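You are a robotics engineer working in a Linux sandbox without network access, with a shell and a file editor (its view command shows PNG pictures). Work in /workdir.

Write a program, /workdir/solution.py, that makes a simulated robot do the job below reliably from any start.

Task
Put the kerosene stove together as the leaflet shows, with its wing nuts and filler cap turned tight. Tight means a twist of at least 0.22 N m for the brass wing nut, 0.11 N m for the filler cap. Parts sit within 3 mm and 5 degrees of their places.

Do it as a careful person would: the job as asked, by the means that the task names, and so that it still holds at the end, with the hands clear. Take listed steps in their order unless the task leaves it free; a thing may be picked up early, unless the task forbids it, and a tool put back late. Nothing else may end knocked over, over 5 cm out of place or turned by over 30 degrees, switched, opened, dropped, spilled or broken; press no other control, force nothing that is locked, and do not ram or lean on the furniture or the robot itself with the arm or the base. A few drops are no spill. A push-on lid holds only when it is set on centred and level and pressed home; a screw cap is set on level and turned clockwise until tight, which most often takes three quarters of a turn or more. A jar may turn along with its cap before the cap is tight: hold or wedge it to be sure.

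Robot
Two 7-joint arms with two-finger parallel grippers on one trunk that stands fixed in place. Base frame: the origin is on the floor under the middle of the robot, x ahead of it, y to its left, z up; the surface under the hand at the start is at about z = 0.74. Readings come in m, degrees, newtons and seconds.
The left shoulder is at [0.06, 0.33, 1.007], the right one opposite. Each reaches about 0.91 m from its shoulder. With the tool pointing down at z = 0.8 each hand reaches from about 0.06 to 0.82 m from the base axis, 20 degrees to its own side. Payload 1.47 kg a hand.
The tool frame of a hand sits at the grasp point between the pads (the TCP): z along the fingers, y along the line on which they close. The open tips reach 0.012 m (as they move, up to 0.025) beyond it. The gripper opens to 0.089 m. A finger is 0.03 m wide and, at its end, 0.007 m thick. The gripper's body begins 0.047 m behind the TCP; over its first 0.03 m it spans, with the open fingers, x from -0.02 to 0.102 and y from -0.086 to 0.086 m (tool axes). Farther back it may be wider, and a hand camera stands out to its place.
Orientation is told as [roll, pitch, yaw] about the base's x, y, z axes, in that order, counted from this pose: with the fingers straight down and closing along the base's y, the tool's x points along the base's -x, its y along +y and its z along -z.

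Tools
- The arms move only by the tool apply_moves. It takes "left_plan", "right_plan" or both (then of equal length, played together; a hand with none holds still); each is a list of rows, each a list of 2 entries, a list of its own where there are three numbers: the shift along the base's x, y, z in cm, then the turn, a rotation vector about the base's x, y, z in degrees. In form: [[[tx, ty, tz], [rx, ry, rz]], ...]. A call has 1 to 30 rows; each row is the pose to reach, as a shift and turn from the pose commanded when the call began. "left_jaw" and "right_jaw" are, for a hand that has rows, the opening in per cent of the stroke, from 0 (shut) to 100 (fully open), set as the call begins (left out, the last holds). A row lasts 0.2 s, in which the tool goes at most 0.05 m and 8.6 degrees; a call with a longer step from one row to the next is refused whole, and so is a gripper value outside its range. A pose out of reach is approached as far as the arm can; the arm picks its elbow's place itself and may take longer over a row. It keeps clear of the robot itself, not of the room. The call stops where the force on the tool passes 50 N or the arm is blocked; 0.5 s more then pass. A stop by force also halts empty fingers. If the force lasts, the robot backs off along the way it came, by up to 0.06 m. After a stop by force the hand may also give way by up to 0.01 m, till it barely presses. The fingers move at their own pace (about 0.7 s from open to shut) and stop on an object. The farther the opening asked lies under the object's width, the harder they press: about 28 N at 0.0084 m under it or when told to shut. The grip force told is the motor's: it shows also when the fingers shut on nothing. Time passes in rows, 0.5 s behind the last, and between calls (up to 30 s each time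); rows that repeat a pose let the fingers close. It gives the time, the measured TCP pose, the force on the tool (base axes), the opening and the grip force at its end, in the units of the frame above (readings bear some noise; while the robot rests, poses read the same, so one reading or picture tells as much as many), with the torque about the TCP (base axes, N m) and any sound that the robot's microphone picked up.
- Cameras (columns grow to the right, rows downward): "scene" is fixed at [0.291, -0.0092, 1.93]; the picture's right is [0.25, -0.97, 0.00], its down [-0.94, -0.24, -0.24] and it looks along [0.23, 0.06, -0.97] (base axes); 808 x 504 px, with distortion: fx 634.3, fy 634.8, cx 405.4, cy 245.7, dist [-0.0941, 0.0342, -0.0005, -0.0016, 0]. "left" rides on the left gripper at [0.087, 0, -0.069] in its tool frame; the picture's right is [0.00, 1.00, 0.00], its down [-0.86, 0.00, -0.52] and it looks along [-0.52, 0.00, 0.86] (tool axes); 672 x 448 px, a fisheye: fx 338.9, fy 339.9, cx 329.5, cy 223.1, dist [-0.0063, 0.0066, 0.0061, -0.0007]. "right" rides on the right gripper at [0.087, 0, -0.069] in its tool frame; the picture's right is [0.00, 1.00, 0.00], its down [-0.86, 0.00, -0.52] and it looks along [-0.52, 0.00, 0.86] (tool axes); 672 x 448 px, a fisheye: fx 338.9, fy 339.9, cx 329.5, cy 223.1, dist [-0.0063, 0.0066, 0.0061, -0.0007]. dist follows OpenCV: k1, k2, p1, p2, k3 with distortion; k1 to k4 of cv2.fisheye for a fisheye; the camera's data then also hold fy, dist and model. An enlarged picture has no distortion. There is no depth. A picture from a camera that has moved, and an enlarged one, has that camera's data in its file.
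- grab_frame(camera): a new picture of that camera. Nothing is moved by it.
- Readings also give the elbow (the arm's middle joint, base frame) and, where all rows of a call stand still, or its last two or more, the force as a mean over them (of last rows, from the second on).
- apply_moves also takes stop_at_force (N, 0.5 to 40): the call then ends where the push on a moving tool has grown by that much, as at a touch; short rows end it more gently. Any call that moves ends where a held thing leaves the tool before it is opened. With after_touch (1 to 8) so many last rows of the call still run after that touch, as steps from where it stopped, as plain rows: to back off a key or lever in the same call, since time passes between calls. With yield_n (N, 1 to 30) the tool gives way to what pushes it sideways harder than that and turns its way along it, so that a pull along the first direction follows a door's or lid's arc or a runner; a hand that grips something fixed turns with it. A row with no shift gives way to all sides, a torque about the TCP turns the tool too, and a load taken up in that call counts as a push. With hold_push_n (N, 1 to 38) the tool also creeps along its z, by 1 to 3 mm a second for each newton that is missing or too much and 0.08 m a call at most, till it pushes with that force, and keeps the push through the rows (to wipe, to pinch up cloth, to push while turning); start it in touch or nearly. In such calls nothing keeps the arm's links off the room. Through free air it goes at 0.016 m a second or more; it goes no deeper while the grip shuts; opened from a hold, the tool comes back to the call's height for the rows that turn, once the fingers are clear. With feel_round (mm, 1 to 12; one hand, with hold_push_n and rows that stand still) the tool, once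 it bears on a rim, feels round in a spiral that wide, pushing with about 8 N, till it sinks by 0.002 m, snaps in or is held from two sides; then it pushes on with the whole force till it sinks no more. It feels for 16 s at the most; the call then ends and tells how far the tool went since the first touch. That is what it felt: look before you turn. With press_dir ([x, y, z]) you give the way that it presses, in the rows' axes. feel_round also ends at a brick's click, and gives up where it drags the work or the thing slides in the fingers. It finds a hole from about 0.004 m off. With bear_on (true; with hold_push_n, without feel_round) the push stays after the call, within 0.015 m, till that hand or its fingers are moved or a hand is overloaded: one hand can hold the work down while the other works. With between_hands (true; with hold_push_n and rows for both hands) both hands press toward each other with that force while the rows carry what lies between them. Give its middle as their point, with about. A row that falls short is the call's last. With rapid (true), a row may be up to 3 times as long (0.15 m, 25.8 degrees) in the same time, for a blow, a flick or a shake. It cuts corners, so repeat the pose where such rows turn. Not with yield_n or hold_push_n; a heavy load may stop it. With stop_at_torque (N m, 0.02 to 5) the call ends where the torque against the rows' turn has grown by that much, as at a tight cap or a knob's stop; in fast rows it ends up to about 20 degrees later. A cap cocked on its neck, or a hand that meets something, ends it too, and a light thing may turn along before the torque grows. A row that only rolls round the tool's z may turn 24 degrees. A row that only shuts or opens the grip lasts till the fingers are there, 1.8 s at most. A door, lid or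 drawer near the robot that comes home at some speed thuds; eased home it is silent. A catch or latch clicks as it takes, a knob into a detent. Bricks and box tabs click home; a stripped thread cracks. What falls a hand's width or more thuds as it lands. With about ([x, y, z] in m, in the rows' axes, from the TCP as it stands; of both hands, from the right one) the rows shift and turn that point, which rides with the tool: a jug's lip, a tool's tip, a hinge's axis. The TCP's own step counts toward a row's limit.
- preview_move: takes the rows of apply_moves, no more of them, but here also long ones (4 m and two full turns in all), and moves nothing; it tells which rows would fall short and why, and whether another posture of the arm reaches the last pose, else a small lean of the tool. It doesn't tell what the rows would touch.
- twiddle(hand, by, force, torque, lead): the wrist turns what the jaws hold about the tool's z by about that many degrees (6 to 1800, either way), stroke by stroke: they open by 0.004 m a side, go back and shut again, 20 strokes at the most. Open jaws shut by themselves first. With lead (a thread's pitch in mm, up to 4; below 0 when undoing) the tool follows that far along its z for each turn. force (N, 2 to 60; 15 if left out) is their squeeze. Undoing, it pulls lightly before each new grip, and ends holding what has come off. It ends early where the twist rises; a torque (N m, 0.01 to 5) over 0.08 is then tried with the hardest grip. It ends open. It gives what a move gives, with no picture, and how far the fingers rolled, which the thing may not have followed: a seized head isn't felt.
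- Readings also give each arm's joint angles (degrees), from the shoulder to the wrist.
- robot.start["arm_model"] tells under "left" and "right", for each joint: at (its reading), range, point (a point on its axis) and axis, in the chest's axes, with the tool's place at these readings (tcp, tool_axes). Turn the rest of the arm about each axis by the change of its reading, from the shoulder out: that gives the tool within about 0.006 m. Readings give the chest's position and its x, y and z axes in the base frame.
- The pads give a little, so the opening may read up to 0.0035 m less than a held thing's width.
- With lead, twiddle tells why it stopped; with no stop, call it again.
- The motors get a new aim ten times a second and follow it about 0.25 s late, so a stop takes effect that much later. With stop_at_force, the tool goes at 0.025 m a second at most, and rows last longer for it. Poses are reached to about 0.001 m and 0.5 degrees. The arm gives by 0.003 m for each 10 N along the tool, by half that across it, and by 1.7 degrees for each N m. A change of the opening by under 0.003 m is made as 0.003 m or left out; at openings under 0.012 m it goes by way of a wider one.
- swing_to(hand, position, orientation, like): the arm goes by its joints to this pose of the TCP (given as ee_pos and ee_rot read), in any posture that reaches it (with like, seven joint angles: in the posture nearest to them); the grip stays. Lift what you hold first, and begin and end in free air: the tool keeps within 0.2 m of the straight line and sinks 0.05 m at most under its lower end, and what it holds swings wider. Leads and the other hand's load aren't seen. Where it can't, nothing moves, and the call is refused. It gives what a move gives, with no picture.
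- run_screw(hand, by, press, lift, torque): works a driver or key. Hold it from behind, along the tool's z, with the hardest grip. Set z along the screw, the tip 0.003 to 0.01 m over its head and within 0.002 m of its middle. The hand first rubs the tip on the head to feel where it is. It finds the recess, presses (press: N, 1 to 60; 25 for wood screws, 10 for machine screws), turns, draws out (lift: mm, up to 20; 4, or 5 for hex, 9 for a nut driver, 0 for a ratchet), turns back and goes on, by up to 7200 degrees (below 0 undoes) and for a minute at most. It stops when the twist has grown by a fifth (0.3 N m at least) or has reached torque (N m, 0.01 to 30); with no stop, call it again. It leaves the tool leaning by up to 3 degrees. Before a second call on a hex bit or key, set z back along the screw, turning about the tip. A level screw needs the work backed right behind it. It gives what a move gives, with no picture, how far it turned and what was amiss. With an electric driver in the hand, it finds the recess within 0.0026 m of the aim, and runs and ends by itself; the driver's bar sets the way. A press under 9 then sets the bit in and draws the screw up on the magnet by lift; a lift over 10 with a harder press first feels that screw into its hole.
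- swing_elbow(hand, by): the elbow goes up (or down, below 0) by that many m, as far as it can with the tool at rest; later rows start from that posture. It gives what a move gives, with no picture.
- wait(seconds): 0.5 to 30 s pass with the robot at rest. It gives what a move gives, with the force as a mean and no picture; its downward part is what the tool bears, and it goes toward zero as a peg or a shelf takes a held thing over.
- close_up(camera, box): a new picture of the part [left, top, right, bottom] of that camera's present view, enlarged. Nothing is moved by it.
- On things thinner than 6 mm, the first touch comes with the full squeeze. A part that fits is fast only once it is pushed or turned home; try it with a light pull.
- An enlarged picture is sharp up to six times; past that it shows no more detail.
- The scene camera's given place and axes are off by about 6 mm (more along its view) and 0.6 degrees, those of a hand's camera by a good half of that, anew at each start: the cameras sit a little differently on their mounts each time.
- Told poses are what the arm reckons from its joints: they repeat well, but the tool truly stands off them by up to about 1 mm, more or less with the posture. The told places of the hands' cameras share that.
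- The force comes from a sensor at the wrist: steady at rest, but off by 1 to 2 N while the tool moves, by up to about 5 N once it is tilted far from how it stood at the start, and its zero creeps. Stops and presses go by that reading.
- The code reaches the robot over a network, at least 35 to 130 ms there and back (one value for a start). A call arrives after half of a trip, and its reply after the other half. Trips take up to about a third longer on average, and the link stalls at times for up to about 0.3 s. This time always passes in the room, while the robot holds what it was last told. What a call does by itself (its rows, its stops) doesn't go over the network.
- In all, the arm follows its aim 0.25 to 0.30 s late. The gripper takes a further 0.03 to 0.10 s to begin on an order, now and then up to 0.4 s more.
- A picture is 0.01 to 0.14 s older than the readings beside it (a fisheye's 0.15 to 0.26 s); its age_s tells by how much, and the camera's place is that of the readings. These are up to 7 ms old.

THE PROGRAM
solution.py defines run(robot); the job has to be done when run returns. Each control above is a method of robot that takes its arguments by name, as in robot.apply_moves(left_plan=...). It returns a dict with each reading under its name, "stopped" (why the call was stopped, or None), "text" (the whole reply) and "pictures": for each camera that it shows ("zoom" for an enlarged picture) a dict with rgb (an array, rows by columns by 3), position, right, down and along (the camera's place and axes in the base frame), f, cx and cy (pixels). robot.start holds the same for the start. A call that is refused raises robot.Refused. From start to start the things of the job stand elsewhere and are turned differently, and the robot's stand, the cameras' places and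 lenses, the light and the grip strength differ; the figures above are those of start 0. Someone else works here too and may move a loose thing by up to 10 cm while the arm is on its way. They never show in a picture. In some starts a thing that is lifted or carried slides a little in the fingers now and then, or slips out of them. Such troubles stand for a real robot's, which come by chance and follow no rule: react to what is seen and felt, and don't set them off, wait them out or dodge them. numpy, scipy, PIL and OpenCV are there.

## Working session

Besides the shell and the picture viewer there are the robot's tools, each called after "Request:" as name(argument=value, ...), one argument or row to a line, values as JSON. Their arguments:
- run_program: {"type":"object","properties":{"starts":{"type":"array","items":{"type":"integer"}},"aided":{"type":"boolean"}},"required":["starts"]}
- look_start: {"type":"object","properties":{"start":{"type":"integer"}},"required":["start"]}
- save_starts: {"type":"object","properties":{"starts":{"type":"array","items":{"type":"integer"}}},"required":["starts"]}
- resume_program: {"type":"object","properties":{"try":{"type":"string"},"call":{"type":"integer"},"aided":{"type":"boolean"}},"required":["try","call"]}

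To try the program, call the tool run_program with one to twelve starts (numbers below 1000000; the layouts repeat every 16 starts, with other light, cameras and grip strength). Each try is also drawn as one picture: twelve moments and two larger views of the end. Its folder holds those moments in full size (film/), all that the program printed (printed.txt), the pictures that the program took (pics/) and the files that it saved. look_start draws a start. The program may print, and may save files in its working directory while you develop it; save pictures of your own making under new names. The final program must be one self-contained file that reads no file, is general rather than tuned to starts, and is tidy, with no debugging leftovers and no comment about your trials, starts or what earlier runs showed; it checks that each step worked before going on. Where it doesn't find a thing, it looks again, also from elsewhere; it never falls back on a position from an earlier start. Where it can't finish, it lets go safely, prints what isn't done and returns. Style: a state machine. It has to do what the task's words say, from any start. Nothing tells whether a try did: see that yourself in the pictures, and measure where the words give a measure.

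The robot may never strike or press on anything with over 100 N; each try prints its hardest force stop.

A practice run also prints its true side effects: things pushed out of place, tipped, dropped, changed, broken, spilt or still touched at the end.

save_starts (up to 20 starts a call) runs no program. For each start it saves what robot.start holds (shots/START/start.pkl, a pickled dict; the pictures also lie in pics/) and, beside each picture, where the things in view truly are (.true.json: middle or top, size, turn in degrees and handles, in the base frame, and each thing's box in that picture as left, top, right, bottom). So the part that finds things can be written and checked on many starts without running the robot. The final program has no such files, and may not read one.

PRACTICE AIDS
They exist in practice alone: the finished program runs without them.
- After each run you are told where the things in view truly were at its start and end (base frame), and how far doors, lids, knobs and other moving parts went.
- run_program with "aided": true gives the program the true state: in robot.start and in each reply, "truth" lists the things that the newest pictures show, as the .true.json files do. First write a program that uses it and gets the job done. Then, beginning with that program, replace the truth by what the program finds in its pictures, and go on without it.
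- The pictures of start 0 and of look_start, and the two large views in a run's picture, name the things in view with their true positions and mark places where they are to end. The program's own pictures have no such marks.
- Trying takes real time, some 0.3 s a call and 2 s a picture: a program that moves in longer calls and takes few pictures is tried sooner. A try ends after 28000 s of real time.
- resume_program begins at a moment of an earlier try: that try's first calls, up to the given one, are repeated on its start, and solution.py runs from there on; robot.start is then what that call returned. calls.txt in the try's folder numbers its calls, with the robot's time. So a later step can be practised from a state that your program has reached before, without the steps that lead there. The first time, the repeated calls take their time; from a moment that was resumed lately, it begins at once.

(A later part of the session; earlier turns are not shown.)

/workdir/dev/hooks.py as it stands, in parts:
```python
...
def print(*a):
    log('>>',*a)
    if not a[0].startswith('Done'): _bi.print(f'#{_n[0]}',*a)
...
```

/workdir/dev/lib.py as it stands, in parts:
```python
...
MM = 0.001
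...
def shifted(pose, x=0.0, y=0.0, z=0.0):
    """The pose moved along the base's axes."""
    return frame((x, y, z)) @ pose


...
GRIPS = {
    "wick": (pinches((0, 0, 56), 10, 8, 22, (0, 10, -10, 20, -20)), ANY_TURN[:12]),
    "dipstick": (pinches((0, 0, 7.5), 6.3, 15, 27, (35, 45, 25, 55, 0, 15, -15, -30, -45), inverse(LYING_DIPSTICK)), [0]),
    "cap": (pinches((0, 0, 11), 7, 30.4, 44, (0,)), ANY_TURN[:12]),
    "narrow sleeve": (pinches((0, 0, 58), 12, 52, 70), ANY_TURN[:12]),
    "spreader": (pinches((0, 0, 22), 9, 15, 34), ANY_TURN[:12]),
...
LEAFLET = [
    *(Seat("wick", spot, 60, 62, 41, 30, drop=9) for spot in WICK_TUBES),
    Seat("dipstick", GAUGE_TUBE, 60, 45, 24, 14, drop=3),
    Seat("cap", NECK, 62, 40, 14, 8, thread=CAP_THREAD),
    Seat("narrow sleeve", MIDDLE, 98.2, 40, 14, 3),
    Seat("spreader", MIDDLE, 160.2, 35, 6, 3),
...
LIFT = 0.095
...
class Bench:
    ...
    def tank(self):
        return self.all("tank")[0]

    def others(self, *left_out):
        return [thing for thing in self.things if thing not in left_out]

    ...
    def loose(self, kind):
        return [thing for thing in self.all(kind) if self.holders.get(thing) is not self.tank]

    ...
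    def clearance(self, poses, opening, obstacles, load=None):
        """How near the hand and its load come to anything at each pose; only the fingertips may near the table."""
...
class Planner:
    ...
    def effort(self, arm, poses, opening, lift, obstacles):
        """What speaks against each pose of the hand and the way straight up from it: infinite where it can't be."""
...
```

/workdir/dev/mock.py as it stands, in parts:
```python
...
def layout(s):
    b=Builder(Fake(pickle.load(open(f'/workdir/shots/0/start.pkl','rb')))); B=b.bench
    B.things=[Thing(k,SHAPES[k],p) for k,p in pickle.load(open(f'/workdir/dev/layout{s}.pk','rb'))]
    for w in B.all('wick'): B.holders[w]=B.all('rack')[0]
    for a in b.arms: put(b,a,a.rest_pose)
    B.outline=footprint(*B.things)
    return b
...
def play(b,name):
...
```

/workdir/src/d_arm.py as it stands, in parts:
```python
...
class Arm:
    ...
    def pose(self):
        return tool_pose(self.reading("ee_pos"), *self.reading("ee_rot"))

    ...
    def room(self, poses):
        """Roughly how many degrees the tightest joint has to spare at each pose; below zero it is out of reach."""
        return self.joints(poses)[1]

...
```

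```bash
cd /workdir && cat src/g_task.py
```

```text
# ----------------------------------------------------------------------------------------------- the job

WORKSPACE = ((0.16, -0.62), (0.92, 0.74))
STATIONS = (((20, 0.42, 20), (15, 0.62, 35), (-25, 0.62, 35), (-45, 0.44, 20), (-10, 0.40, 15)),
            ((35, 0.36, 5), (30, 0.60, 25), (-5, 0.68, 30), (-42, 0.62, 25), (-30, 0.34, 5)))
PARTS = {"tank": 1, "plate": 1, "pan ring": 1, "chimney": 1, "wide sleeve": 1, "narrow sleeve": 1, "spreader": 1,
         "rack": 1, "cap": 1, "dipstick": 1, "nut": 3}
FOUND = 0.2
SEEN = 0.4
PECKS = 1.4 * MM * np.array([(0, 0), (1, 0), (-1, 0), (0, 1), (0, -1), (2, 0), (-2, 0)])
PATIENCE = 8


class State(Enum):
    SURVEY = "survey"
    SEEK = "seek"
    PLAN = "plan"
    FETCH = "fetch"
    PICK = "pick"
    SLIDE = "slide"
    AIM = "aim"
    INSERT = "insert"
    RELEASE = "release"
    TIGHTEN = "tighten"
    RECOVER = "recover"
    FINISH = "finish"
    END = "end"


def around(point, half):
    return point[:2] - half, point[:2] + half


def edges_of(thing):
    return carry(thing.pose, thing.shape.edges[:, :3])


class Builder:
    """The state machine. Each state is a method that gives the next state or raises Trouble."""

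    def __init__(self, robot):
        self.link = Link(robot)
        self.arms = [Arm(self.link, side) for side in ("left", "right")]
        self.bench = Bench(self.arms)
        self.planner = Planner(self.bench)
        self.seats = list(LEAFLET)
        self.placed = None
        self.errand = None
        self.last_seen = None
        self.setbacks = 0
        self.misses = 0

    def run(self, state=State.SURVEY):
        while state is not State.END:
            try:
                state = getattr(self, state.value)()
            except Trouble as trouble:
                print(f"Setback: {trouble}.")
                self.setbacks += 1
                if state in (State.FETCH, State.PICK, State.AIM, State.INSERT):
                    self.planner.failures.append(self.errand)
                state = State.RECOVER if self.setbacks < PATIENCE + 3 else State.FINISH

    # Looking

    def survey(self):
        """Looks over the table with both hands, sets their cameras right on the tank and finds the parts."""
        for arm in self.arms[::-1]:
            arm.rise(max(0.0, 1.12 - arm.aim[2, 3]))
        for arm in sorted(self.arms, key=lambda arm: -arm.outward * arm.aim[1, 3]):
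            arm.swing(arm.rest_pose)
        views = {arm: self.scan(arm) for arm in self.arms}
        found = search("tank", sum(views.values(), []), [], WORKSPACE)
        if not found or found[0][0] < FOUND:
            raise Trouble("the tank isn't to be seen")
        self.bench.things = [found[0][1]]
        for arm in self.arms[::-1]:
            self.calibrate(arm, views[arm])
        self.discover(sum(views.values(), []), WORKSPACE)
        self.bench.outline = footprint(*self.bench.things)
        return State.SEEK if self.missing() else State.PLAN

    def scan(self, arm):
        views = []
        for heading, radius, pitch in STATIONS[self.setbacks % 2]:
            self.bench.travel(arm, arm.round_shoulder(heading, radius, 1.10, pitch), STROKE)
            views.append(arm.look())
        if arm.white is None:
            arm.white = table_colour(views)
        for view in views:
            view.white = arm.white
        return views

    def calibrate(self, arm, views):
        """Finds how the hand's camera sits on its mount from views of the tank from several sides."""
        tank = self.bench.tank
        poses, leans = self.bench.viewpoints(arm, tank.middle, (0.26, 0.32))
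        poses = poses[(leans < 52) & (poses[:, 2, 3] > HEADROOM)]
        close = []
        if len(poses):
            turns = Rotation.from_matrix(poses[:, :3, :3])
            spins = arm.joints(poses)[0][:, 6]
            chosen = [int(np.argmin(spins))]
            for _ in range(3):
                chosen.append(int(np.argmax(np.min([(turns * turns[index].inv()).magnitude() for index in chosen], 0))))
            for index in sorted(set(chosen), key=lambda index: spins[index]):
                self.bench.travel(arm, poses[index])
                close.append(arm.look(edges_of(tank)))
        pose, mount, match = fit_mount(tank, close + clearest(views, tank.middle + (0, 0, 0.01), []), [], arm.mount)
        if match.share < SEEN:
            raise Trouble(f"the {arm.side} camera doesn't show the tank clearly")
        tank.pose, arm.mount = pose, mount
        for view in views:
            view.pose = view.told @ mount

    def missing(self):
        return [kind for kind, count in PARTS.items() if len(self.bench.all(kind)) < count]

    def discover(self, views, window):
        """Adds the missing parts that the views show within the window."""
        for kind in self.missing():
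            for score, thing in search(kind, views, self.bench.things, window, PARTS[kind] - len(self.bench.all(kind))):
                if score >= FOUND:
                    self.bench.things.append(thing)
                    for wick in wicks_in(thing, views, self.bench.things) if kind == "rack" else ():
                        self.bench.things.append(wick)
                        self.bench.holders[wick] = thing

    def seek(self):
        """Looks for missing parts: round the place where one was last seen, then over the whole table."""
        place, self.last_seen = self.last_seen, None
        if place is not None:
            views = []
            for arm, pose in self.outlooks(np.r_[place[:2], TABLE]):
                self.bench.travel(arm, pose, STROKE)
                views.append(arm.look())
            self.discover(views, around(place, 0.2))
        if self.missing():
            self.discover([view for arm in self.arms for view in self.scan(arm)], WORKSPACE)
        return State.PLAN

    def outlooks(self, point):
        """Three poses of the nearer hand that show the point from above and from different sides."""
        arm = min(self.arms, key=lambda arm: length(arm.shoulder - point))
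        poses, leans = self.bench.viewpoints(arm, point, (0.32, 0.4))
        poses = poses[leans < max(35, leans.min(initial=90) + 10)]
        eyes, chosen = (poses @ CAMERA)[:, :3, 3], []
        for _ in range(min(3, len(poses))):
            apart = np.min([length(eyes - eyes[index]) for index in chosen] or [-length(eyes - point)], 0)
            chosen.append(int(np.argmax(apart)))
        return [(arm, poses[index]) for index in chosen]

    def relocate(self, thing, view):
        """Searches the view for a thing that isn't where it was; tells whether it was found."""
        others = self.bench.others(thing, *self.bench.contents(thing), *(arm.load.thing for arm in self.arms if arm.load))
        found = search(thing.kind, [view], others, around(thing.position, 0.13))
        if not found or found[0][0] < FOUND + 0.1:
            return False
        pose = found[0][1].pose
        if thing.shape.period:
            turn = bearing(pose[:3, 0]) - bearing(thing.pose[:3, 0])
            pose = pose @ frame(yaw=wrap(turn, thing.shape.period) - turn)
        self.bench.put(thing, pose)
        return True

    def review(self, view, point):
        """Checks the things round the point against the view; tells whether one of them stands elsewhere."""
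        moved = False
        for thing in self.bench.others(*self.bench.holders, *(arm.load.thing for arm in self.arms if arm.load)):
            others, before = self.bench.others(thing), thing.position
            if length(before[:2] - point[:2]) < 0.12 + thing.shape.radius and view.inside(view.project(thing.middle)):
                match = fit(thing, [view], others, reaches=COARSE)[1]
                if match.share < SEEN and self.relocate(thing, view):
                    moved |= length(thing.position - before) > 5 * MM
        return moved

    def lose(self, thing):
        self.last_seen = thing.position
        self.bench.forget(thing)

    # Moving parts

    def plan(self):
        if not self.seats or self.setbacks >= PATIENCE:
            return State.FINISH
        if self.placed:
            return State.TIGHTEN
        if not self.bench.loose(self.seats[0].kind):
            print(f"Looking again for the {self.seats[0].kind}.")
            self.setbacks += 1
            return State.SEEK
        self.errand = self.planner.next_errand(self.seats[0])
        if self.errand.seat is not ON_THE_TABLE:
            self.errand.goal = inverse(self.bench.tank.pose) @ self.errand.goal
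        self.misses = 0
        return State.FETCH

    @property
    def target(self):
        """Where the errand's part is to go; a seat goes along with the tank."""
        return self.errand.goal if self.errand.seat is ON_THE_TABLE else self.bench.tank.pose @ self.errand.goal

    def fetch(self):
        """Takes the hand over the part and looks where it really is."""
        thing, arm, grip = self.errand.thing, self.errand.arm, self.errand.grip
        self.bench.travel(arm, shifted(thing.pose @ grip.pose, z=LIFT), grip.opening)
        if self.review(arm.look(), thing.position):
            return State.PLAN
        pose, match = fit_on_table(thing, [arm.look(edges_of(thing))], self.bench.others(thing), COARSE)
        if match.share < SEEN:
            self.lose(thing)
            raise Trouble(f"the {thing.kind} isn't where it was")
        shift, turn = step_between(thing.pose, pose)
        self.bench.put(thing, pose)
        return State.PICK if length(shift) < 6 * MM and length(turn) < 12 else State.PLAN

    def pick(self):
        thing, arm, grip = self.errand.thing, self.errand.arm, self.errand.grip
        goal = thing.pose @ grip.pose
        arm.settle(shifted(goal, z=LIFT))
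        if thing.kind == "plate":
            arm.touch(shifted(goal, z=-5 * MM))
            arm.go(shifted(arm.aim, z=fingertip(grip.width) - fingertip(arm.opening) + 0.3 * MM))
        else:
            arm.touch(goal)
        if arm.aim[2, 3] > goal[2, 3] + 2.5 * MM:
            raise Trouble(f"the hand met something on its way down to the {thing.kind}")
        arm.set_jaws(0)
        held = inverse(arm.pose) @ thing.pose
        held[1, 3] = inverse(grip.pose)[1, 3]
        arm.load = Load(thing, held, grip)
        if not arm.holding:
            arm.load = None
            raise Trouble(f"the fingers didn't close on the {thing.kind}")
        if thing.kind in SLID:
            return State.SLIDE
        stopped = arm.follow([shifted(arm.aim, z=LIFT * share) for share in (0.05, 0.15, 0.3, 0.5, 0.75, 1, 1)])
        if stopped or not arm.holding:
            if not arm.holding:
                arm.load = None
            raise Trouble(f"the {thing.kind} didn't come up with the hand")
        self.bench.holders.pop(thing, None)
        return State.AIM

    def slide(self):
        """Draws the tank or the rack along the table."""
        thing, arm = self.errand.thing, self.errand.arm
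        load, arm.load = arm.load, None
        shift = self.target[:2, 3] - thing.position[:2]
        stopped = arm.go(shifted(arm.aim, *shift), step=5 * MM, stop_at_force=25)
        self.bench.put(thing, frame((*(arm.pose @ load.pose)[:2, 3] - thing.position[:2], 0)) @ thing.pose)
        arm.set_jaws(load.grip.opening)
        arm.rise(LIFT)
        pose, match = fit_on_table(thing, [arm.look(edges_of(thing))], self.bench.others(thing), COARSE)
        if match.share >= SEEN:
            self.bench.put(thing, pose)
        if stopped:
            raise Trouble(f"the {thing.kind} wouldn't slide ({stopped})")
        return State.PLAN

    def aim(self):
        """Carries the part over its place, and looks how it sits in the fingers and where the tank stands."""
        thing, arm, seat, tank = self.errand.thing, self.errand.arm, self.errand.seat, self.bench.tank
        clear = max(seat.hover, 236 - seat.level) if seat is not ON_THE_TABLE else seat.hover
        heights = np.linspace(clear, seat.hover, 8) * MM
        above = [shifted(self.target @ inverse(arm.load.pose), z=height) for height in heights]
        self.bench.travel(arm, next((pose for pose in above if arm.room(pose) > 2), above[-1]))
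        thing.pose = arm.pose @ arm.load.pose
        view = arm.look()
        if seat is not ON_THE_TABLE:
            pose, match = fit(tank, [view], self.bench.others(tank), reaches=COARSE)
            if match.share < SEEN:
                if not self.relocate(tank, view):
                    raise Trouble("the tank isn't where it was")
                raise Trouble("the tank was moved")
            self.bench.put(tank, pose)
            self.bench.move(arm, shifted(self.target @ inverse(arm.load.pose), z=seat.hover * MM))
        thing.pose = arm.pose @ arm.load.pose
        mouth = edges_of(thing.at(shifted(self.target, z=seat.entry * MM)))
        view = arm.look(np.vstack([edges_of(thing), mouth]))
        self.look_at_load(arm, view)
        if seat is not ON_THE_TABLE:
            self.look_at_tank(view)
        return State.INSERT

    def look_at_load(self, arm, view):
        """Notes how the part sits in the fingers: as it was taken unless the view shows that it has slid."""
        thing, others = arm.load.thing, self.bench.others(arm.load.thing)
        pads = arm.pose @ frame((0, 0, fingertip(arm.opening) - 6 * MM))
        pose, match = fit(thing, [view], others, (0.7 * MM, 0.5 * MM, 0.5 * MM, 1.5, 1.5, 1), pads)
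        shift, turn = step_between(thing.pose, pose)
        if match.share < 0.55 or length(shift) > 2.5 * MM or length(turn) > 3:
            starts = [pads @ frame((x * MM, 0, z * MM), pitch=pitch) @ inverse(pads) @ thing.pose
                      for x, z in ((0, 0), (0, 5), (-4, 0), (4, 0)) for pitch in (0, -8, 8, -16, 16)]
            slid, better = best_fit(thing, starts, [view], others, (2 * MM, 0.5 * MM, 3 * MM, 2, 8, 2), pads, COARSE)
            if better.share > match.share:
                pose, match = slid, better
        if match.share < SEEN or not arm.holding:
            raise Trouble(f"the {thing.kind} isn't to be seen in the fingers")
        thing.pose, arm.load.pose = pose, inverse(arm.pose) @ pose

    def look_at_tank(self, view):
        tank = self.bench.tank
        pose, match = fit(tank, [view], self.bench.others(tank), (2 * MM, 2 * MM, 0.1 * MM, 0.03, 0.03, 0.1))
        if match.share >= SEEN:
            self.bench.put(tank, pose)

    def insert(self):
        """Lowers the part by feel; where it lands on a rim, tries again a little to the side."""
        thing, arm, seat = self.errand.thing, self.errand.arm, self.errand.seat
        home = self.target @ inverse(arm.load.pose)
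        if self.planner.effort(arm, shifted(home, z=seat.rest)[None], arm.opening, 0, [])[0] == np.inf:
            raise Trouble(f"the {thing.kind} sits so askew that the hand can't set it right")
        for peck in carry(frame(yaw=arm.yaw), np.c_[PECKS, 0 * PECKS[:, 0]]):
            arm.settle(shifted(home, *peck[:2], (seat.entry + 6) * MM))
            touched = arm.touch(shifted(home, *peck[:2], (-3 if seat.drop is None else seat.drop) * MM))
            if not arm.holding:
                raise Trouble(f"the {thing.kind} slipped out of the fingers")
            if not touched or arm.pose[2, 3] - home[2, 3] < seat.inside * MM:
                return State.RELEASE
            arm.go(shifted(arm.aim, z=home[2, 3] + (seat.entry + 6) * MM - arm.aim[2, 3]), step=0.015)
        raise Trouble(f"the {thing.kind} doesn't go into its place")

    def release(self):
        """Lets go, and looks whether the part sits in its place."""
        thing, arm, seat = self.errand.thing, self.errand.arm, self.errand.seat
        arm.set_jaws(arm.load.grip.release)
        arm.load = None
        thing.pose = shifted(self.target, z=seat.thread.slack * MM if seat.thread else 0)
        arm.rise(min(0.06, seat.hover * MM - seat.rest))
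        if seat is ON_THE_TABLE:
            return State.PLAN
        spread = (0.7 * MM, 0.7 * MM, 3 * MM, 1.5, 1.5, 5)
        pose, match = fit(thing, [arm.look(edges_of(thing))], self.bench.others(thing), spread, reaches=COARSE)
        shift = step_between(thing.pose, pose)[0]
        if match.share < SEEN or length(shift[:2]) > 2.5 * MM or abs(shift[2]) > (8 if seat.thread else 3) * MM:
            print(f"DOUBT {thing.kind}")
        self.bench.holders[thing] = self.bench.tank
        if seat.thread:
            self.placed = thing
        else:
            self.tick_off()
        return State.PLAN

    def tick_off(self):
        print(f"Done: {self.seats.pop(0).kind}.")
        self.placed, self.setbacks = None, 0

    # Screwing

    def tighten(self):
        """Screws the cap or a nut down stroke by stroke until the wrist feels that it is tight."""
        thing, seat, tank = self.placed, self.seats[0], self.bench.tank
        thread = seat.thread
        tips = thread.tips * MM + fingertip(8 * MM if thread.winged else 2 * thing.shape.radius)

        def tool(yaw, rise=0.0):
            return tool_pose(thing.position + (0, 0, tips + rise), yaw=yaw)

        def first_yaw():
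            return high - (high - bearing(thing.pose[:3, 0])) % 180 if thread.winged else high

        arm, high, low = self.planner.turning_room(thing, tool(0, 2 * MM)[:3, 3], thread)
        self.bench.travel(arm, tool(first_yaw(), 0.02), thread.wide * MM)
        self.look_at_tank(arm.look(edges_of(thing) + np.resize([[0.02], [-0.02]], (len(thing.shape.edges), 1))))
        clearing = 2.5 * MM if thread.winged else 0
        arm.settle(tool(first_yaw(), 0.02))
        if arm.touch(tool(first_yaw(), clearing)):
            raise Trouble(f"the hand met something on its way down to the {thing.kind}")
        home, zero, turned, stroke = (tank.pose @ seat.pose())[2, 3], arm.reading("wrist_torque")[2], 0, 0
        while turned < 360 * (thread.slack / thread.pitch + 3):
            start = first_yaw()
            arm.set_jaws(thread.shut * MM)
            if thread.winged and (stroke % 4 == 0 or thing.position[2] < home + 1.5 * MM):
                arm.touch(tool(start, -6 * MM), 3)
                thing.pose = shifted(thing.pose, z=arm.pose[2, 3] - tool(start, -0.7 * MM)[2, 3])
            near_home = thing.position[2] < home + 1.5 * MM or not thread.winged
            tight, angle = self.screw_in(arm, tool(start, 0 if thread.winged else -0.5 * MM), min(start - low, 190),
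                                         11 if near_home else 22, zero + thread.torque)
            arm.set_jaws(thread.wide * MM)
            sunk = min(thread.pitch * MM * angle / 360, max(0.0, thing.position[2] - home))
            thing.pose = frame(thing.position - (0, 0, sunk), yaw=start - angle + 9)
            if tight:
                arm.rise(0.04)
                if thing.position[2] > home + 3 * MM:
                    raise Trouble(f"the {thing.kind} jams before it is down")
                self.tick_off()
                return State.PLAN
            if arm.roll(tool(start - angle, clearing), start - angle - first_yaw(), 22):
                raise Trouble(f"the hand was stopped while turning back over the {thing.kind}")
            turned, stroke = turned + max(angle, 30), stroke + 1
        raise Trouble(f"the {thing.kind} turns without getting tight")

    @staticmethod
    def screw_in(arm, start, limit, pace, torque):
        """Turns clockwise, in small steps once the twist grows; gives whether it got tight, and the angle turned."""
        angle, slack = 0.0, 0
        while angle < limit - 1:
            if slack:
                step, options = min(3, limit - angle), {}
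            else:
                step, options = limit - angle, {"stop_at_torque": 0.1}
            stopped = arm.roll(start @ frame(yaw=angle), step, pace, **options)
            if length(arm.reading("ft_force")) > 25 or (stopped and not options and angle == 0):
                raise Trouble("the hand is blocked while turning")
            angle += (wrap(tool_angles(start)[2] - angle - step / 2 - arm.yaw) + step / 2) if stopped else step
            twist_felt = arm.reading("wrist_torque")[2]
            if twist_felt >= torque:
                return True, angle
            slack = 5 if twist_felt > 0.1 or (stopped and options) else max(0, slack - 1)
        return False, angle

    # Getting out of trouble

    def recover(self):
        """Takes the hands away from the work, and tries the errand again or puts the part down."""
        for arm in self.arms:
            if arm.load and not arm.holding:
                arm.load.thing.pose = arm.pose @ arm.load.pose
                self.lose(arm.load.thing)
                arm.load = None
            if not arm.load and not arm.is_at(arm.rest_pose):
                arm.set_jaws(min(STROKE, arm.opening + 10 * MM))
            if arm.aim[2, 3] < HEADROOM + 0.1:
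                arm.rise(0.06)
        if not self.bench.things:
            return State.SURVEY
        arm = next((arm for arm in self.arms if arm.load), None)
        if not arm:
            return State.SEEK if self.last_seen is not None else State.PLAN
        if arm.twisted:
            self.bench.park(arm)
        self.misses += 1
        if self.setbacks >= PATIENCE or (self.misses >= 2 and arm.load.thing.kind != "wick"):
            self.errand = self.planner.set_down(arm) or self.errand
        return State.AIM

    def finish(self):
        """Lets go of whatever is still held, takes the hands clear and tells what isn't done."""
        for arm in self.arms:
            try:
                if arm.load:
                    arm.touch(shifted(arm.aim, z=TABLE - arm.aim[2, 3]))
                    arm.set_jaws(arm.load.grip.release)
                    arm.load = None
                    arm.rise(LIFT)
                self.bench.park(arm)
            except Trouble as trouble:
                print(f"Setback: {trouble}.")
        left = ", ".join(seat.kind for seat in self.seats)
        print(f"Not done: {left}." if left else "The stove is put together.")
        return State.END


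def run(robot):
    Builder(robot).run()
```

```bash
cd /workdir && cat dev/hooks.py dev/mock.py dev/build.sh dev/last.sh dev/map.py dev/mont.py; ls; ls tries 2>/dev/null | tail -5
```

```text
# ---- development hooks
import pickle as _pk, time as _time, sys as _sys, os as _os, builtins as _bi, traceback as _tb
np.set_printoptions(precision=4,suppress=True,linewidth=170)
_log=open('log.txt','w',buffering=1); _n=[0]; _t0=_time.time(); _B=[None]
def log(*a): _bi.print(*a,file=_log)
def print(*a):
    log('>>',*a)
    if not a[0].startswith('Done'): _bi.print(f'#{_n[0]}',*a)
def mm(p): return (np.asarray(p)*1000).round(1)
_call=Link.call
def _f(v,d=1,k=1): return ','.join(f'{x*k:.{d}f}' for x in v)
def _logged(self,control,**k):
    r=_call(self,control,**k); _n[0]+=1
    if control in('grab_frame','close_up'): return r
    side='left' if 'left_plan' in k or k.get('hand')=='left' else 'right' if 'right_plan' in k or k.get('hand')=='right' else getattr(self,'side','left'); self.side=side
    g=lambda n:r.get(f'{side}_{n}')
    opts=' '.join(f"{a.split('_')[-1]}={b:.3g}" if isinstance(b,float) else f"{a.split('_')[-1]}={b}" for a,b in k.items() if 'plan' not in a and a not in('like','position','orientation','hand'))
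    st=(r['stopped'] or ''); st=st.split('): ')[-1][:26] if st else ''
    log(f"#{_n[0]} t{r['time']:.0f} {side[0]}{len(k.get(side+'_plan',[])) or control} {opts} P{_f(g('ee_pos'),1,1000)} R{_f(g('ee_rot'))} F{_f(g('ft_force'))} T{_f(g('wrist_torque'),2)} w{g('width')*1000:.1f}/{g('grip_force'):.0f} {st}",*[f'SOUND {v}' for a,v in r.items() if 'sound' in a],'| q',_f(g('joint angles'),0))
    return r
Link.call=_logged
def overlay(name,v,things,others=(),scale=1):
    im=cv2.resize(v.rgb,None,fx=scale,fy=scale,interpolation=cv2.INTER_CUBIC)
    for t in things:
        e=v.visible_edges(t,[o for o in others if o is not t])
        for u in v.project(carry(t.pose,e[:,:3])): cv2.circle(im,tuple((((u+0.5)*scale-0.5)*16).round().astype(int).tolist()),12,(0,255,255),-1,cv2.LINE_AA,4)
    cv2.imwrite(f'o{_n[0]:04d}_{name.replace(" ","_")}.jpg',im[...,::-1])
class _P(_pk.Pickler):
    def persistent_id(s,o):
        if isinstance(o,type) and globals().get(o.__name__) is o and o.__module__==Link.__module__: return ('c',o.__name__)
        if isinstance(o,Shape):
            for k,v in SHAPES.items():
                if v is o: return ('s',k)
        if isinstance(o,Seat): return ('l',(LEAFLET+[ON_THE_TABLE]).index(o))
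        if o is s.robot: return ('r',0)
        if isinstance(o,np.ndarray) and o.size>50000: return ('n',0)
class _U(_pk.Unpickler):
    def persistent_load(s,p): return globals()[p[1]] if p[0]=='c' else SHAPES[p[1]] if p[0]=='s' else (LEAFLET+[ON_THE_TABLE])[p[1]] if p[0]=='l' else None if p[0]=='n' else s.robot
def save(b,name):
    with open(f'{name}.pkl','wb') as f:
        p=_P(f); p.robot=b.link.robot; p.dump((b,_n[0]))
def restore(path,robot):
    u=_U(open('/workdir/runs/'+path+'.pkl','rb')); u.robot=robot
    b,_n[0]=u.load(); b.link.readings.update(robot.start); _B[0]=b
    for a in b.arms:
        if length(a.aim[:3,3]-a.pose[:3,3])>0.003: log('REPLAY DIVERGED',desc(a.aim),desc(a.pose)); a.aim=a.pose
    return b
def desc(p): return f"[{_f(p[:3,3],1,1000)} | {_f(Rotation.from_matrix(p[:3,:3]).as_euler('xyz',degrees=True))}]"
Match.__repr__=lambda m:f'M({m.share:.2f},{m.count})'
def shot(a,name,half=0.045,z=0.02):
    v=a.look(carry(a.pose,np.array([[0,-half,z],[0,half,z]]))); cv2.imwrite(f's{_n[0]:04d}_{name}.jpg',v.rgb[...,::-1]); return v
def _state(name):
    f=getattr(Builder,name)
    def g(self):
        _B[0]=self; c=_time.process_time()
        if name=='plan': save(self,f'p{_n[0]:04d}')
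        log('==',name,self.seats[0].kind if self.seats else '',f'real {_time.time()-_t0:.0f}')
        r=f(self); e=self.errand
        if name=='plan' and r is State.FETCH: log('  errand',e.thing.kind,e.arm.side,'seat' if e.seat is not ON_THE_TABLE else 'RELAY '+desc(e.goal),f'{e.effort:.1f}',_f(tool_angles(e.thing.pose@e.grip.pose),0),'->',_f(tool_angles(self.target@e.grip.pose),0),f'cpu {_time.process_time()-c:.0f}')
        return r
    setattr(Builder,name,g)
for _s in State:
    if _s is not State.END: _state(_s.value)
_depth=[0]; _solve=solve; _x=[None]
def solve(*a):
    r=_solve(*a); _x[0]=r[0]; return r
def _traced(name):
    f=globals()[name]
    def g(thing,*a,**k):
        _depth[0]+=1
        try: r=f(thing,*a,**k)
        finally: _depth[0]-=1
        if not _depth[0]:
            who=_sys._getframe(1).f_code.co_name
            if name=='search': log('  search',who,thing,[(round(s,2),desc(t.pose)) for s,t in r])
            elif name=='fit_mount': log('  mount',desc(r[0]),desc(r[1]),r[2])
            elif name!='wicks_in':
                views=a[1] if name=='best_fit' else a[0]; d=step_between(thing.pose,r[0]); R=np.eye(3)
                if who=='look_at_load': R=views[0].hand.pose[:3,:3]
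                log(f'  {name} {who} {thing.kind} {r[1]} d{_f(d[0]@R,1,1000)} r{_f(d[1]@R)} s{_x[0][6]*100:.1f}')
                if who!='review' or r[1].share<SEEN: overlay(f'{who}_{thing.kind}',views[0],[thing.at(r[0])],_B[0].bench.others(thing))
        return r
    globals()[name]=g
for _s in ('fit','best_fit','fit_on_table','search','fit_mount','wicks_in'): _traced(_s)
# offline planning bench: ideal arms
import sys, pickle, json, time, os
sys.path.insert(0,'/workdir/dev')
from lib import *
np.set_printoptions(precision=3,suppress=True,linewidth=170)
class Fake:
    class Refused(Exception): pass
    def __init__(s,start): s.start=start
def put(b,a,pose,w=None):
    a.aim=pose; b.link.readings[a.side+'_ee_pos']=pose[:3,3]; b.link.readings[a.side+'_ee_rot']=tool_angles(pose)
    if w is not None: b.link.readings[a.side+'_width']=w
def layout(s):
    b=Builder(Fake(pickle.load(open(f'/workdir/shots/0/start.pkl','rb')))); B=b.bench
    B.things=[Thing(k,SHAPES[k],p) for k,p in pickle.load(open(f'/workdir/dev/layout{s}.pk','rb'))]
    for w in B.all('wick'): B.holders[w]=B.all('rack')[0]
    for a in b.arms: put(b,a,a.rest_pose)
    B.outline=footprint(*B.things)
    return b
def route(B,a,goal,w): return B.route(a,np.array([a.aim,goal]),lambda p:B.clearance(p,w,B.obstacles(a),a.load))
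def play(b,name):
    B=b.bench; out=[]; cpu=0; n=0
    while b.seats and n<40:
        seat=b.seats[0]; t0=time.time(); n+=1
        try: e=b.planner.next_errand(seat)
        except Trouble as t:
            out.append(f'FAIL {t}'); b.seats.pop(0)
            if 'tank' in str(t): break
            [B.forget(x) for x in B.loose(seat.kind)[:1]]; continue
        a,th=e.arm,e.thing; t1=time.time()-t0
        for o in b.arms:
            if o is not a: put(b,o,o.rest_pose)
        h=shifted(th.pose@e.grip.pose,z=LIFT); r1=route(B,a,h,e.grip.opening); put(b,a,h,e.grip.width)
        a.load=Load(th,inverse(e.grip.pose),e.grip); h2=shifted(e.goal@e.grip.pose,z=e.seat.hover*MM); r2=route(B,a,h2,e.grip.width) if th.kind not in('tank','rack') else 1; a.load=None
        put(b,a,h2,e.grip.release); d=length(e.goal[:2,3]-th.position[:2]); B.put(th,e.goal); B.holders.pop(th,None)
        tilt=180-lean(h)
        o=f"{th.kind[:4]}:{a.side[0]}{e.effort:.1f}"+(f"/{tilt:.0f}°" if tilt>2 else '')+(f">{180-lean(h2):.0f}°" if abs(180-lean(h2)-tilt)>2 else '')+('' if r1 is not None and r2 is not None else ' NOROUTE')+(f' cpu{t1:.0f}' if t1>3 else '')
        if e.seat is ON_THE_TABLE: o=f'[{o} by {d*1000:.0f}]'
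        else:
            B.holders[th]=B.tank; b.seats.pop(0)
            if seat.thread:
                try: a,hi,lo=b.planner.turning_room(th,th.position+(0,0,(seat.thread.slack+seat.thread.tips+2)*MM+0.024),seat.thread); o+=f'({a.side[0]}{hi-lo:.0f})'
                except Trouble as t: o+=' FAIL turn'
        out.append(o)
    print(name,' '.join(out),flush=True)
if __name__=='__main__':
    for s in map(int,sys.argv[1:]): play(layout(s),s)
#!/bin/bash
# build.sh extra.py : library + experiment
cd /workdir
cat src/[a-y]_*.py > dev/lib.py
cat dev/lib.py "$@" > solution.py
#!/bin/bash
# last.sh [grep pattern] : log of the newest run, without joints
d=${D:-$(ls -d /workdir/runs/* | tail -1)}; echo $d; grep -E "${1:-.}" $d/log.txt | sed -E 's/ *\| q .*//; s/ +/ /g' | cut -c1-${2:-200}
from mock import *
from mont import mont
def plot(b,name,extra=()):
    S=420; im=np.full((400,620,3),255,np.uint8); px=lambda p:np.round(np.c_[(0.8-np.atleast_2d(p)[:,1])*S,(0.95-np.atleast_2d(p)[:,0])*S]).astype(np.int32)
    cv2.polylines(im,[px(b.bench.outline)],True,(200,200,200))
    for a in b.arms:
        c=tuple(px(a.shoulder)[0].tolist()); cv2.circle(im,c,4,(0,0,0),-1)
        for r in (0.22,0.665): cv2.circle(im,c,int(r*S),(150,200,255))
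    for t in [*b.bench.things,*extra]:
        cv2.polylines(im,[px(footprint(t))],True,(200,0,0) if t.kind in('cap','dipstick') else (0,0,0))
        if t.kind!='wick': cv2.putText(im,t.kind[:4],tuple((px(t.position)[0]+(5,-5)).tolist()),0,0.35,(0,0,200))
    for p in [*POSTS,NECK]: cv2.circle(im,tuple(px(carry(b.bench.tank.pose,np.array([[*p,0]])*MM))[0].tolist()),3,(0,150,0) if p!=NECK else (200,150,0),-1)
    cv2.putText(im,str(name),(5,25),0,0.8,(0,0,0)); return im
if __name__=='__main__': mont([plot(layout(int(s)),s) for s in sys.argv[1:]],'/workdir/v/a.png',2)
import sys, numpy as np
from PIL import Image, ImageDraw
def mont(files,out,cols=3,w=None):
    ims=[Image.open(f).convert('RGB') if isinstance(f,str) else Image.fromarray(f) for f in files]
    if w: ims=[i.resize((w,int(i.height*w/i.width)),Image.LANCZOS) for i in ims]
    W=max(i.width for i in ims);H=max(i.height for i in ims)
    rows=(len(ims)+cols-1)//cols
    o=Image.new('RGB',(W*min(cols,len(ims)),H*rows))
    for k,i in enumerate(ims):
        if isinstance(files[k],str): ImageDraw.Draw(i).text((3,3),files[k].split('/')[-1],fill=(255,255,0))
        o.paste(i,((k%cols)*W,(k//cols)*H))
    o.save(out)
if __name__=='__main__':
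    mont(sys.argv[4:],sys.argv[1],int(sys.argv[2]),int(sys.argv[3]))
dev
pics
runs
shots
solution.py
src
start0
v
```

```bash
cd /workdir && dev/build.sh dev/hooks.py && cd dev && time timeout 400 python -c "
import cProfile,pstats
from mock import *
p=cProfile.Profile(); p.enable()
play(layout(0),0)
p.disable(); pstats.Stats(p).sort_stats('cumtime').print_stats(22)
" | cut -c1-400
```

```text
0 wick:l1.7/10° wick:l4.5/20° wick:l3.7/20° wick:l1.7/10° wick:l2.0 wick:l1.7/10° FAIL no hand can bring the dipstick to its place cap:r0.0(r75) narr:l1.4/10° spre:r3.2/20° wide:r4.8/10° chim:l1.5 [nut:r0.9 by 94] [nut:r1.9 by 301] plat:l0.0 FAIL no hand can bring the nut to its place nut:l0.8(l220) nut:l1.4/10°(l220) pan :l0.0
         216882766 function calls (216877321 primitive calls) in 387.235 seconds

   Ordered by: cumulative time
   List reduced from 300 to 22 due to restriction <22>

   ncalls  tottime  percall  cumtime  percall filename:lineno(function)
        1    0.002    0.002  387.252  387.252 /workdir/dev/mock.py:20(play)
       19    0.000    0.000  382.315   20.122 /workdir/dev/lib.py:1275(next_errand)
      759    2.532    0.003  381.899    0.503 /workdir/dev/lib.py:1228(errand)
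        6    0.006    0.001  364.165   60.694 /workdir/dev/lib.py:1307(relay)
      656    0.013    0.000  353.019    0.538 /workdir/dev/lib.py:1272(to_seat)
    54469    3.157    0.000  350.123    0.006 /workdir/dev/lib.py:1216(effort)
   172850   54.148    0.000  261.936    0.002 /workdir/dev/lib.py:1109(clearance)
 17614941  108.625    0.000  108.625    0.000 {method 'reduce' of 'numpy.ufunc' objects}
   118289    0.249    0.000   95.435    0.001 /workdir/dev/lib.py:921(room)
   118289   32.222    0.000   95.187    0.001 /workdir/dev/lib.py:894(joints)
  3217304    1.343    0.000   90.118    0.000 {method 'all' of 'numpy.ndarray' objects}
   270613    9.847    0.000   52.812    0.000 /workdir/dev/lib.py:241(distance)
  2944479    3.721    0.000   38.776    0.000 /workdir/dev/lib.py:230(middle)
   970138   32.763    0.000   32.763    0.000 /workdir/dev/lib.py:114(distance)
      386    0.052    0.000   26.389    0.068 /workdir/dev/lib.py:1127(route)
35493/35405    0.024    0.000   25.999    0.001 {built-in method builtins.next}
2322/1497    0.006    0.000   24.215    0.016 {built-in method builtins.all}
    35754    0.009    0.000   22.369    0.001 /workdir/dev/lib.py:1258(<genexpr>)
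      176    0.003    0.000   22.361    0.127 /workdir/dev/lib.py:1261(has_paths)
      528    0.004    0.000   22.322    0.042 /workdir/dev/lib.py:1269(<genexpr>)
  4073153    2.844    0.000   22.148    0.000 /workdir/dev/lib.py:62(length)


real	6m28.043s
user	6m27.236s
sys	0m0.114s
```

```bash
cd /workdir/dev && cat > dbg1.py <<'E'
from mock import *
b=layout(0); B=b.bench; P=b.planner
print(B.outline)
seat=LEAFLET[6]; th=B.loose('dipstick')[0]; print(th.position, B.tank.position)
goals=B.tank.pose@seat.pose(np.array(seat.yaws))
obst=B.others(th)
for grip in GRIPS['dipstick'][0][:8]:
  for a in b.arms:
    poses=shifted(goals@grip.pose,z=seat.rest)
    e=P.effort(a,poses,grip.release,seat.hover*MM-seat.rest,obst)
    print(a.side,P.effort(a,(th.pose@grip.pose)[None],grip.opening,LIFT,obst),e.min(), (a.room(poses)>0).sum(), (B.clearance(poses,grip.release,obst)*1000).round(0))
E
python dbg1.py; python map.py 0 1 2 3
```

```text
[[ 0.704 -0.106]
 [ 0.685  0.495]
 [ 0.685  0.501]
 [ 0.685  0.501]
 [ 0.684  0.508]
 [ 0.684  0.508]
 [ 0.683  0.515]
 [ 0.682  0.521]
 [ 0.68   0.527]
 [ 0.678  0.534]
 [ 0.676  0.54 ]
 [ 0.673  0.546]
 [ 0.67   0.552]
 [ 0.667  0.558]
 [ 0.663  0.563]
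 [ 0.659  0.569]
 [ 0.655  0.574]
 [ 0.65   0.578]
 [ 0.645  0.583]
 [ 0.64   0.587]
 [ 0.635  0.591]
 [ 0.629  0.595]
 [ 0.624  0.599]
 [ 0.618  0.602]
 [ 0.612  0.604]
 [ 0.606  0.607]
 [ 0.599  0.609]
 [ 0.593  0.611]
 [ 0.587  0.612]
 [ 0.58   0.613]
 [ 0.573  0.614]
 [ 0.567  0.614]
 [ 0.332  0.621]
 [ 0.331  0.62 ]
 [ 0.329  0.619]
 [ 0.328  0.617]
 [ 0.326  0.615]
 [ 0.324  0.613]
 [ 0.323  0.611]
 [ 0.322  0.61 ]
 [ 0.322  0.609]
 [ 0.312  0.121]
 [ 0.312  0.118]
 [ 0.324 -0.052]
 [ 0.325 -0.058]
 [ 0.327 -0.064]
 [ 0.329 -0.07 ]
 [ 0.464 -0.394]
 [ 0.467 -0.4  ]
 [ 0.47  -0.405]
 [ 0.474 -0.41 ]
 [ 0.478 -0.414]
 [ 0.483 -0.418]
 [ 0.488 -0.421]
 [ 0.494 -0.423]
 [ 0.5   -0.424]
 [ 0.5   -0.424]
 [ 0.5   -0.424]
 [ 0.506 -0.425]
 [ 0.512 -0.425]
 [ 0.518 -0.424]
 [ 0.524 -0.422]
 [ 0.53  -0.419]
 [ 0.535 -0.416]
 [ 0.54  -0.412]
 [ 0.544 -0.407]
 [ 0.547 -0.402]
 [ 0.703 -0.112]
 [ 0.703 -0.112]]
[0.365 0.582 0.743] [0.564 0.182 0.74 ]
left [1.573] inf 12 [ -55.  -40.  -24.  -21.  -17.  -13.  -17.  -21.  -24.  -42.  -57.  -68.  -88. -105. -118. -162. -168. -168. -168. -163. -139. -105.  -89.  -67.]
right [inf] inf 8 [ -55.  -40.  -24.  -21.  -17.  -13.  -17.  -21.  -24.  -42.  -57.  -68.  -88. -105. -118. -162. -168. -168. -168. -163. -139. -105.  -89.  -67.]
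left [1.717] inf 4 [ -82.  -82.  -82.  -82.  -82.  -82.  -82.  -82.  -82.  -82.  -82.  -82.  -89. -115. -144. -225. -288. -288. -287. -274. -237. -184. -111.  -82.]
right [inf] inf 0 [ -82.  -82.  -82.  -82.  -82.  -82.  -82.  -82.  -82.  -82.  -82.  -82.  -89. -115. -144. -225. -288. -288. -287. -274. -237. -184. -111.  -82.]
left [4.822] inf 16 [ -56.  -43.  -26.  -20.  -17.  -13.  -17.  -21.  -29.  -45.  -58.  -68.  -86. -101. -103. -154. -154. -154. -154. -152. -138. -105.  -84.  -67.]
right [inf] inf 8 [ -56.  -43.  -26.  -20.  -17.  -13.  -17.  -21.  -29.  -45.  -58.  -68.  -86. -101. -103. -154. -154. -154. -154. -152. -138. -105.  -84.  -67.]
left [4.804] inf 4 [-123. -123. -123. -123. -123. -123. -123. -123. -123. -123. -123. -123. -123. -123. -148. -219. -280. -286. -278. -256. -220. -172. -123. -123.]
right [inf] inf 0 [-123. -123. -123. -123. -123. -123. -123. -123. -123. -123. -123. -123. -123. -123. -148. -219. -280. -286. -278. -256. -220. -172. -123. -123.]
left [0.493] inf 10 [ -54.  -38.  -24.  -21.  -17.  -13.  -18.  -21.  -24.  -40.  -56.  -68.  -88. -111. -125. -161. -173. -174. -172. -159. -135. -114.  -95.  -67.]
right [inf] inf 6 [ -54.  -38.  -24.  -21.  -17.  -13.  -18.  -21.  -24.  -40.  -56.  -68.  -88. -111. -125. -161. -173. -174. -172. -159. -135. -114.  -95.  -67.]
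left [0.835] inf 4 [ -52.  -37.  -37.  -37.  -37.  -37.  -37.  -37.  -37.  -37.  -54.  -69.  -88. -118. -148. -222. -288. -290. -286. -271. -246. -184. -110.  -66.]
right [inf] inf 2 [ -52.  -37.  -37.  -37.  -37.  -37.  -37.  -37.  -37.  -37.  -54.  -69.  -88. -118. -148. -222. -288. -290. -286. -271. -246. -184. -110.  -66.]
left [inf] inf 16 [ -58.  -46.  -31.  -20.  -16.  -12.  -17.  -21.  -33.  -48.  -60.  -68.  -82.  -90. -101. -143. -146. -146. -146. -141. -127. -102.  -81.  -67.]
right [inf] inf 8 [ -58.  -46.  -31.  -20.  -16.  -12.  -17.  -21.  -33.  -48.  -60.  -68.  -82.  -90. -101. -143. -146. -146. -146. -141. -127. -102.  -81.  -67.]
left [inf] inf 0 [-157. -157. -157. -157. -157. -157. -157. -157. -157. -157. -157. -157. -157. -157. -157. -222. -251. -257. -249. -230. -198. -157. -157. -157.]
right [inf] inf 0 [-157. -157. -157. -157. -157. -157. -157. -157. -157. -157. -157. -157. -157. -157. -157. -222. -251. -257. -249. -230. -198. -157. -157. -157.]
```

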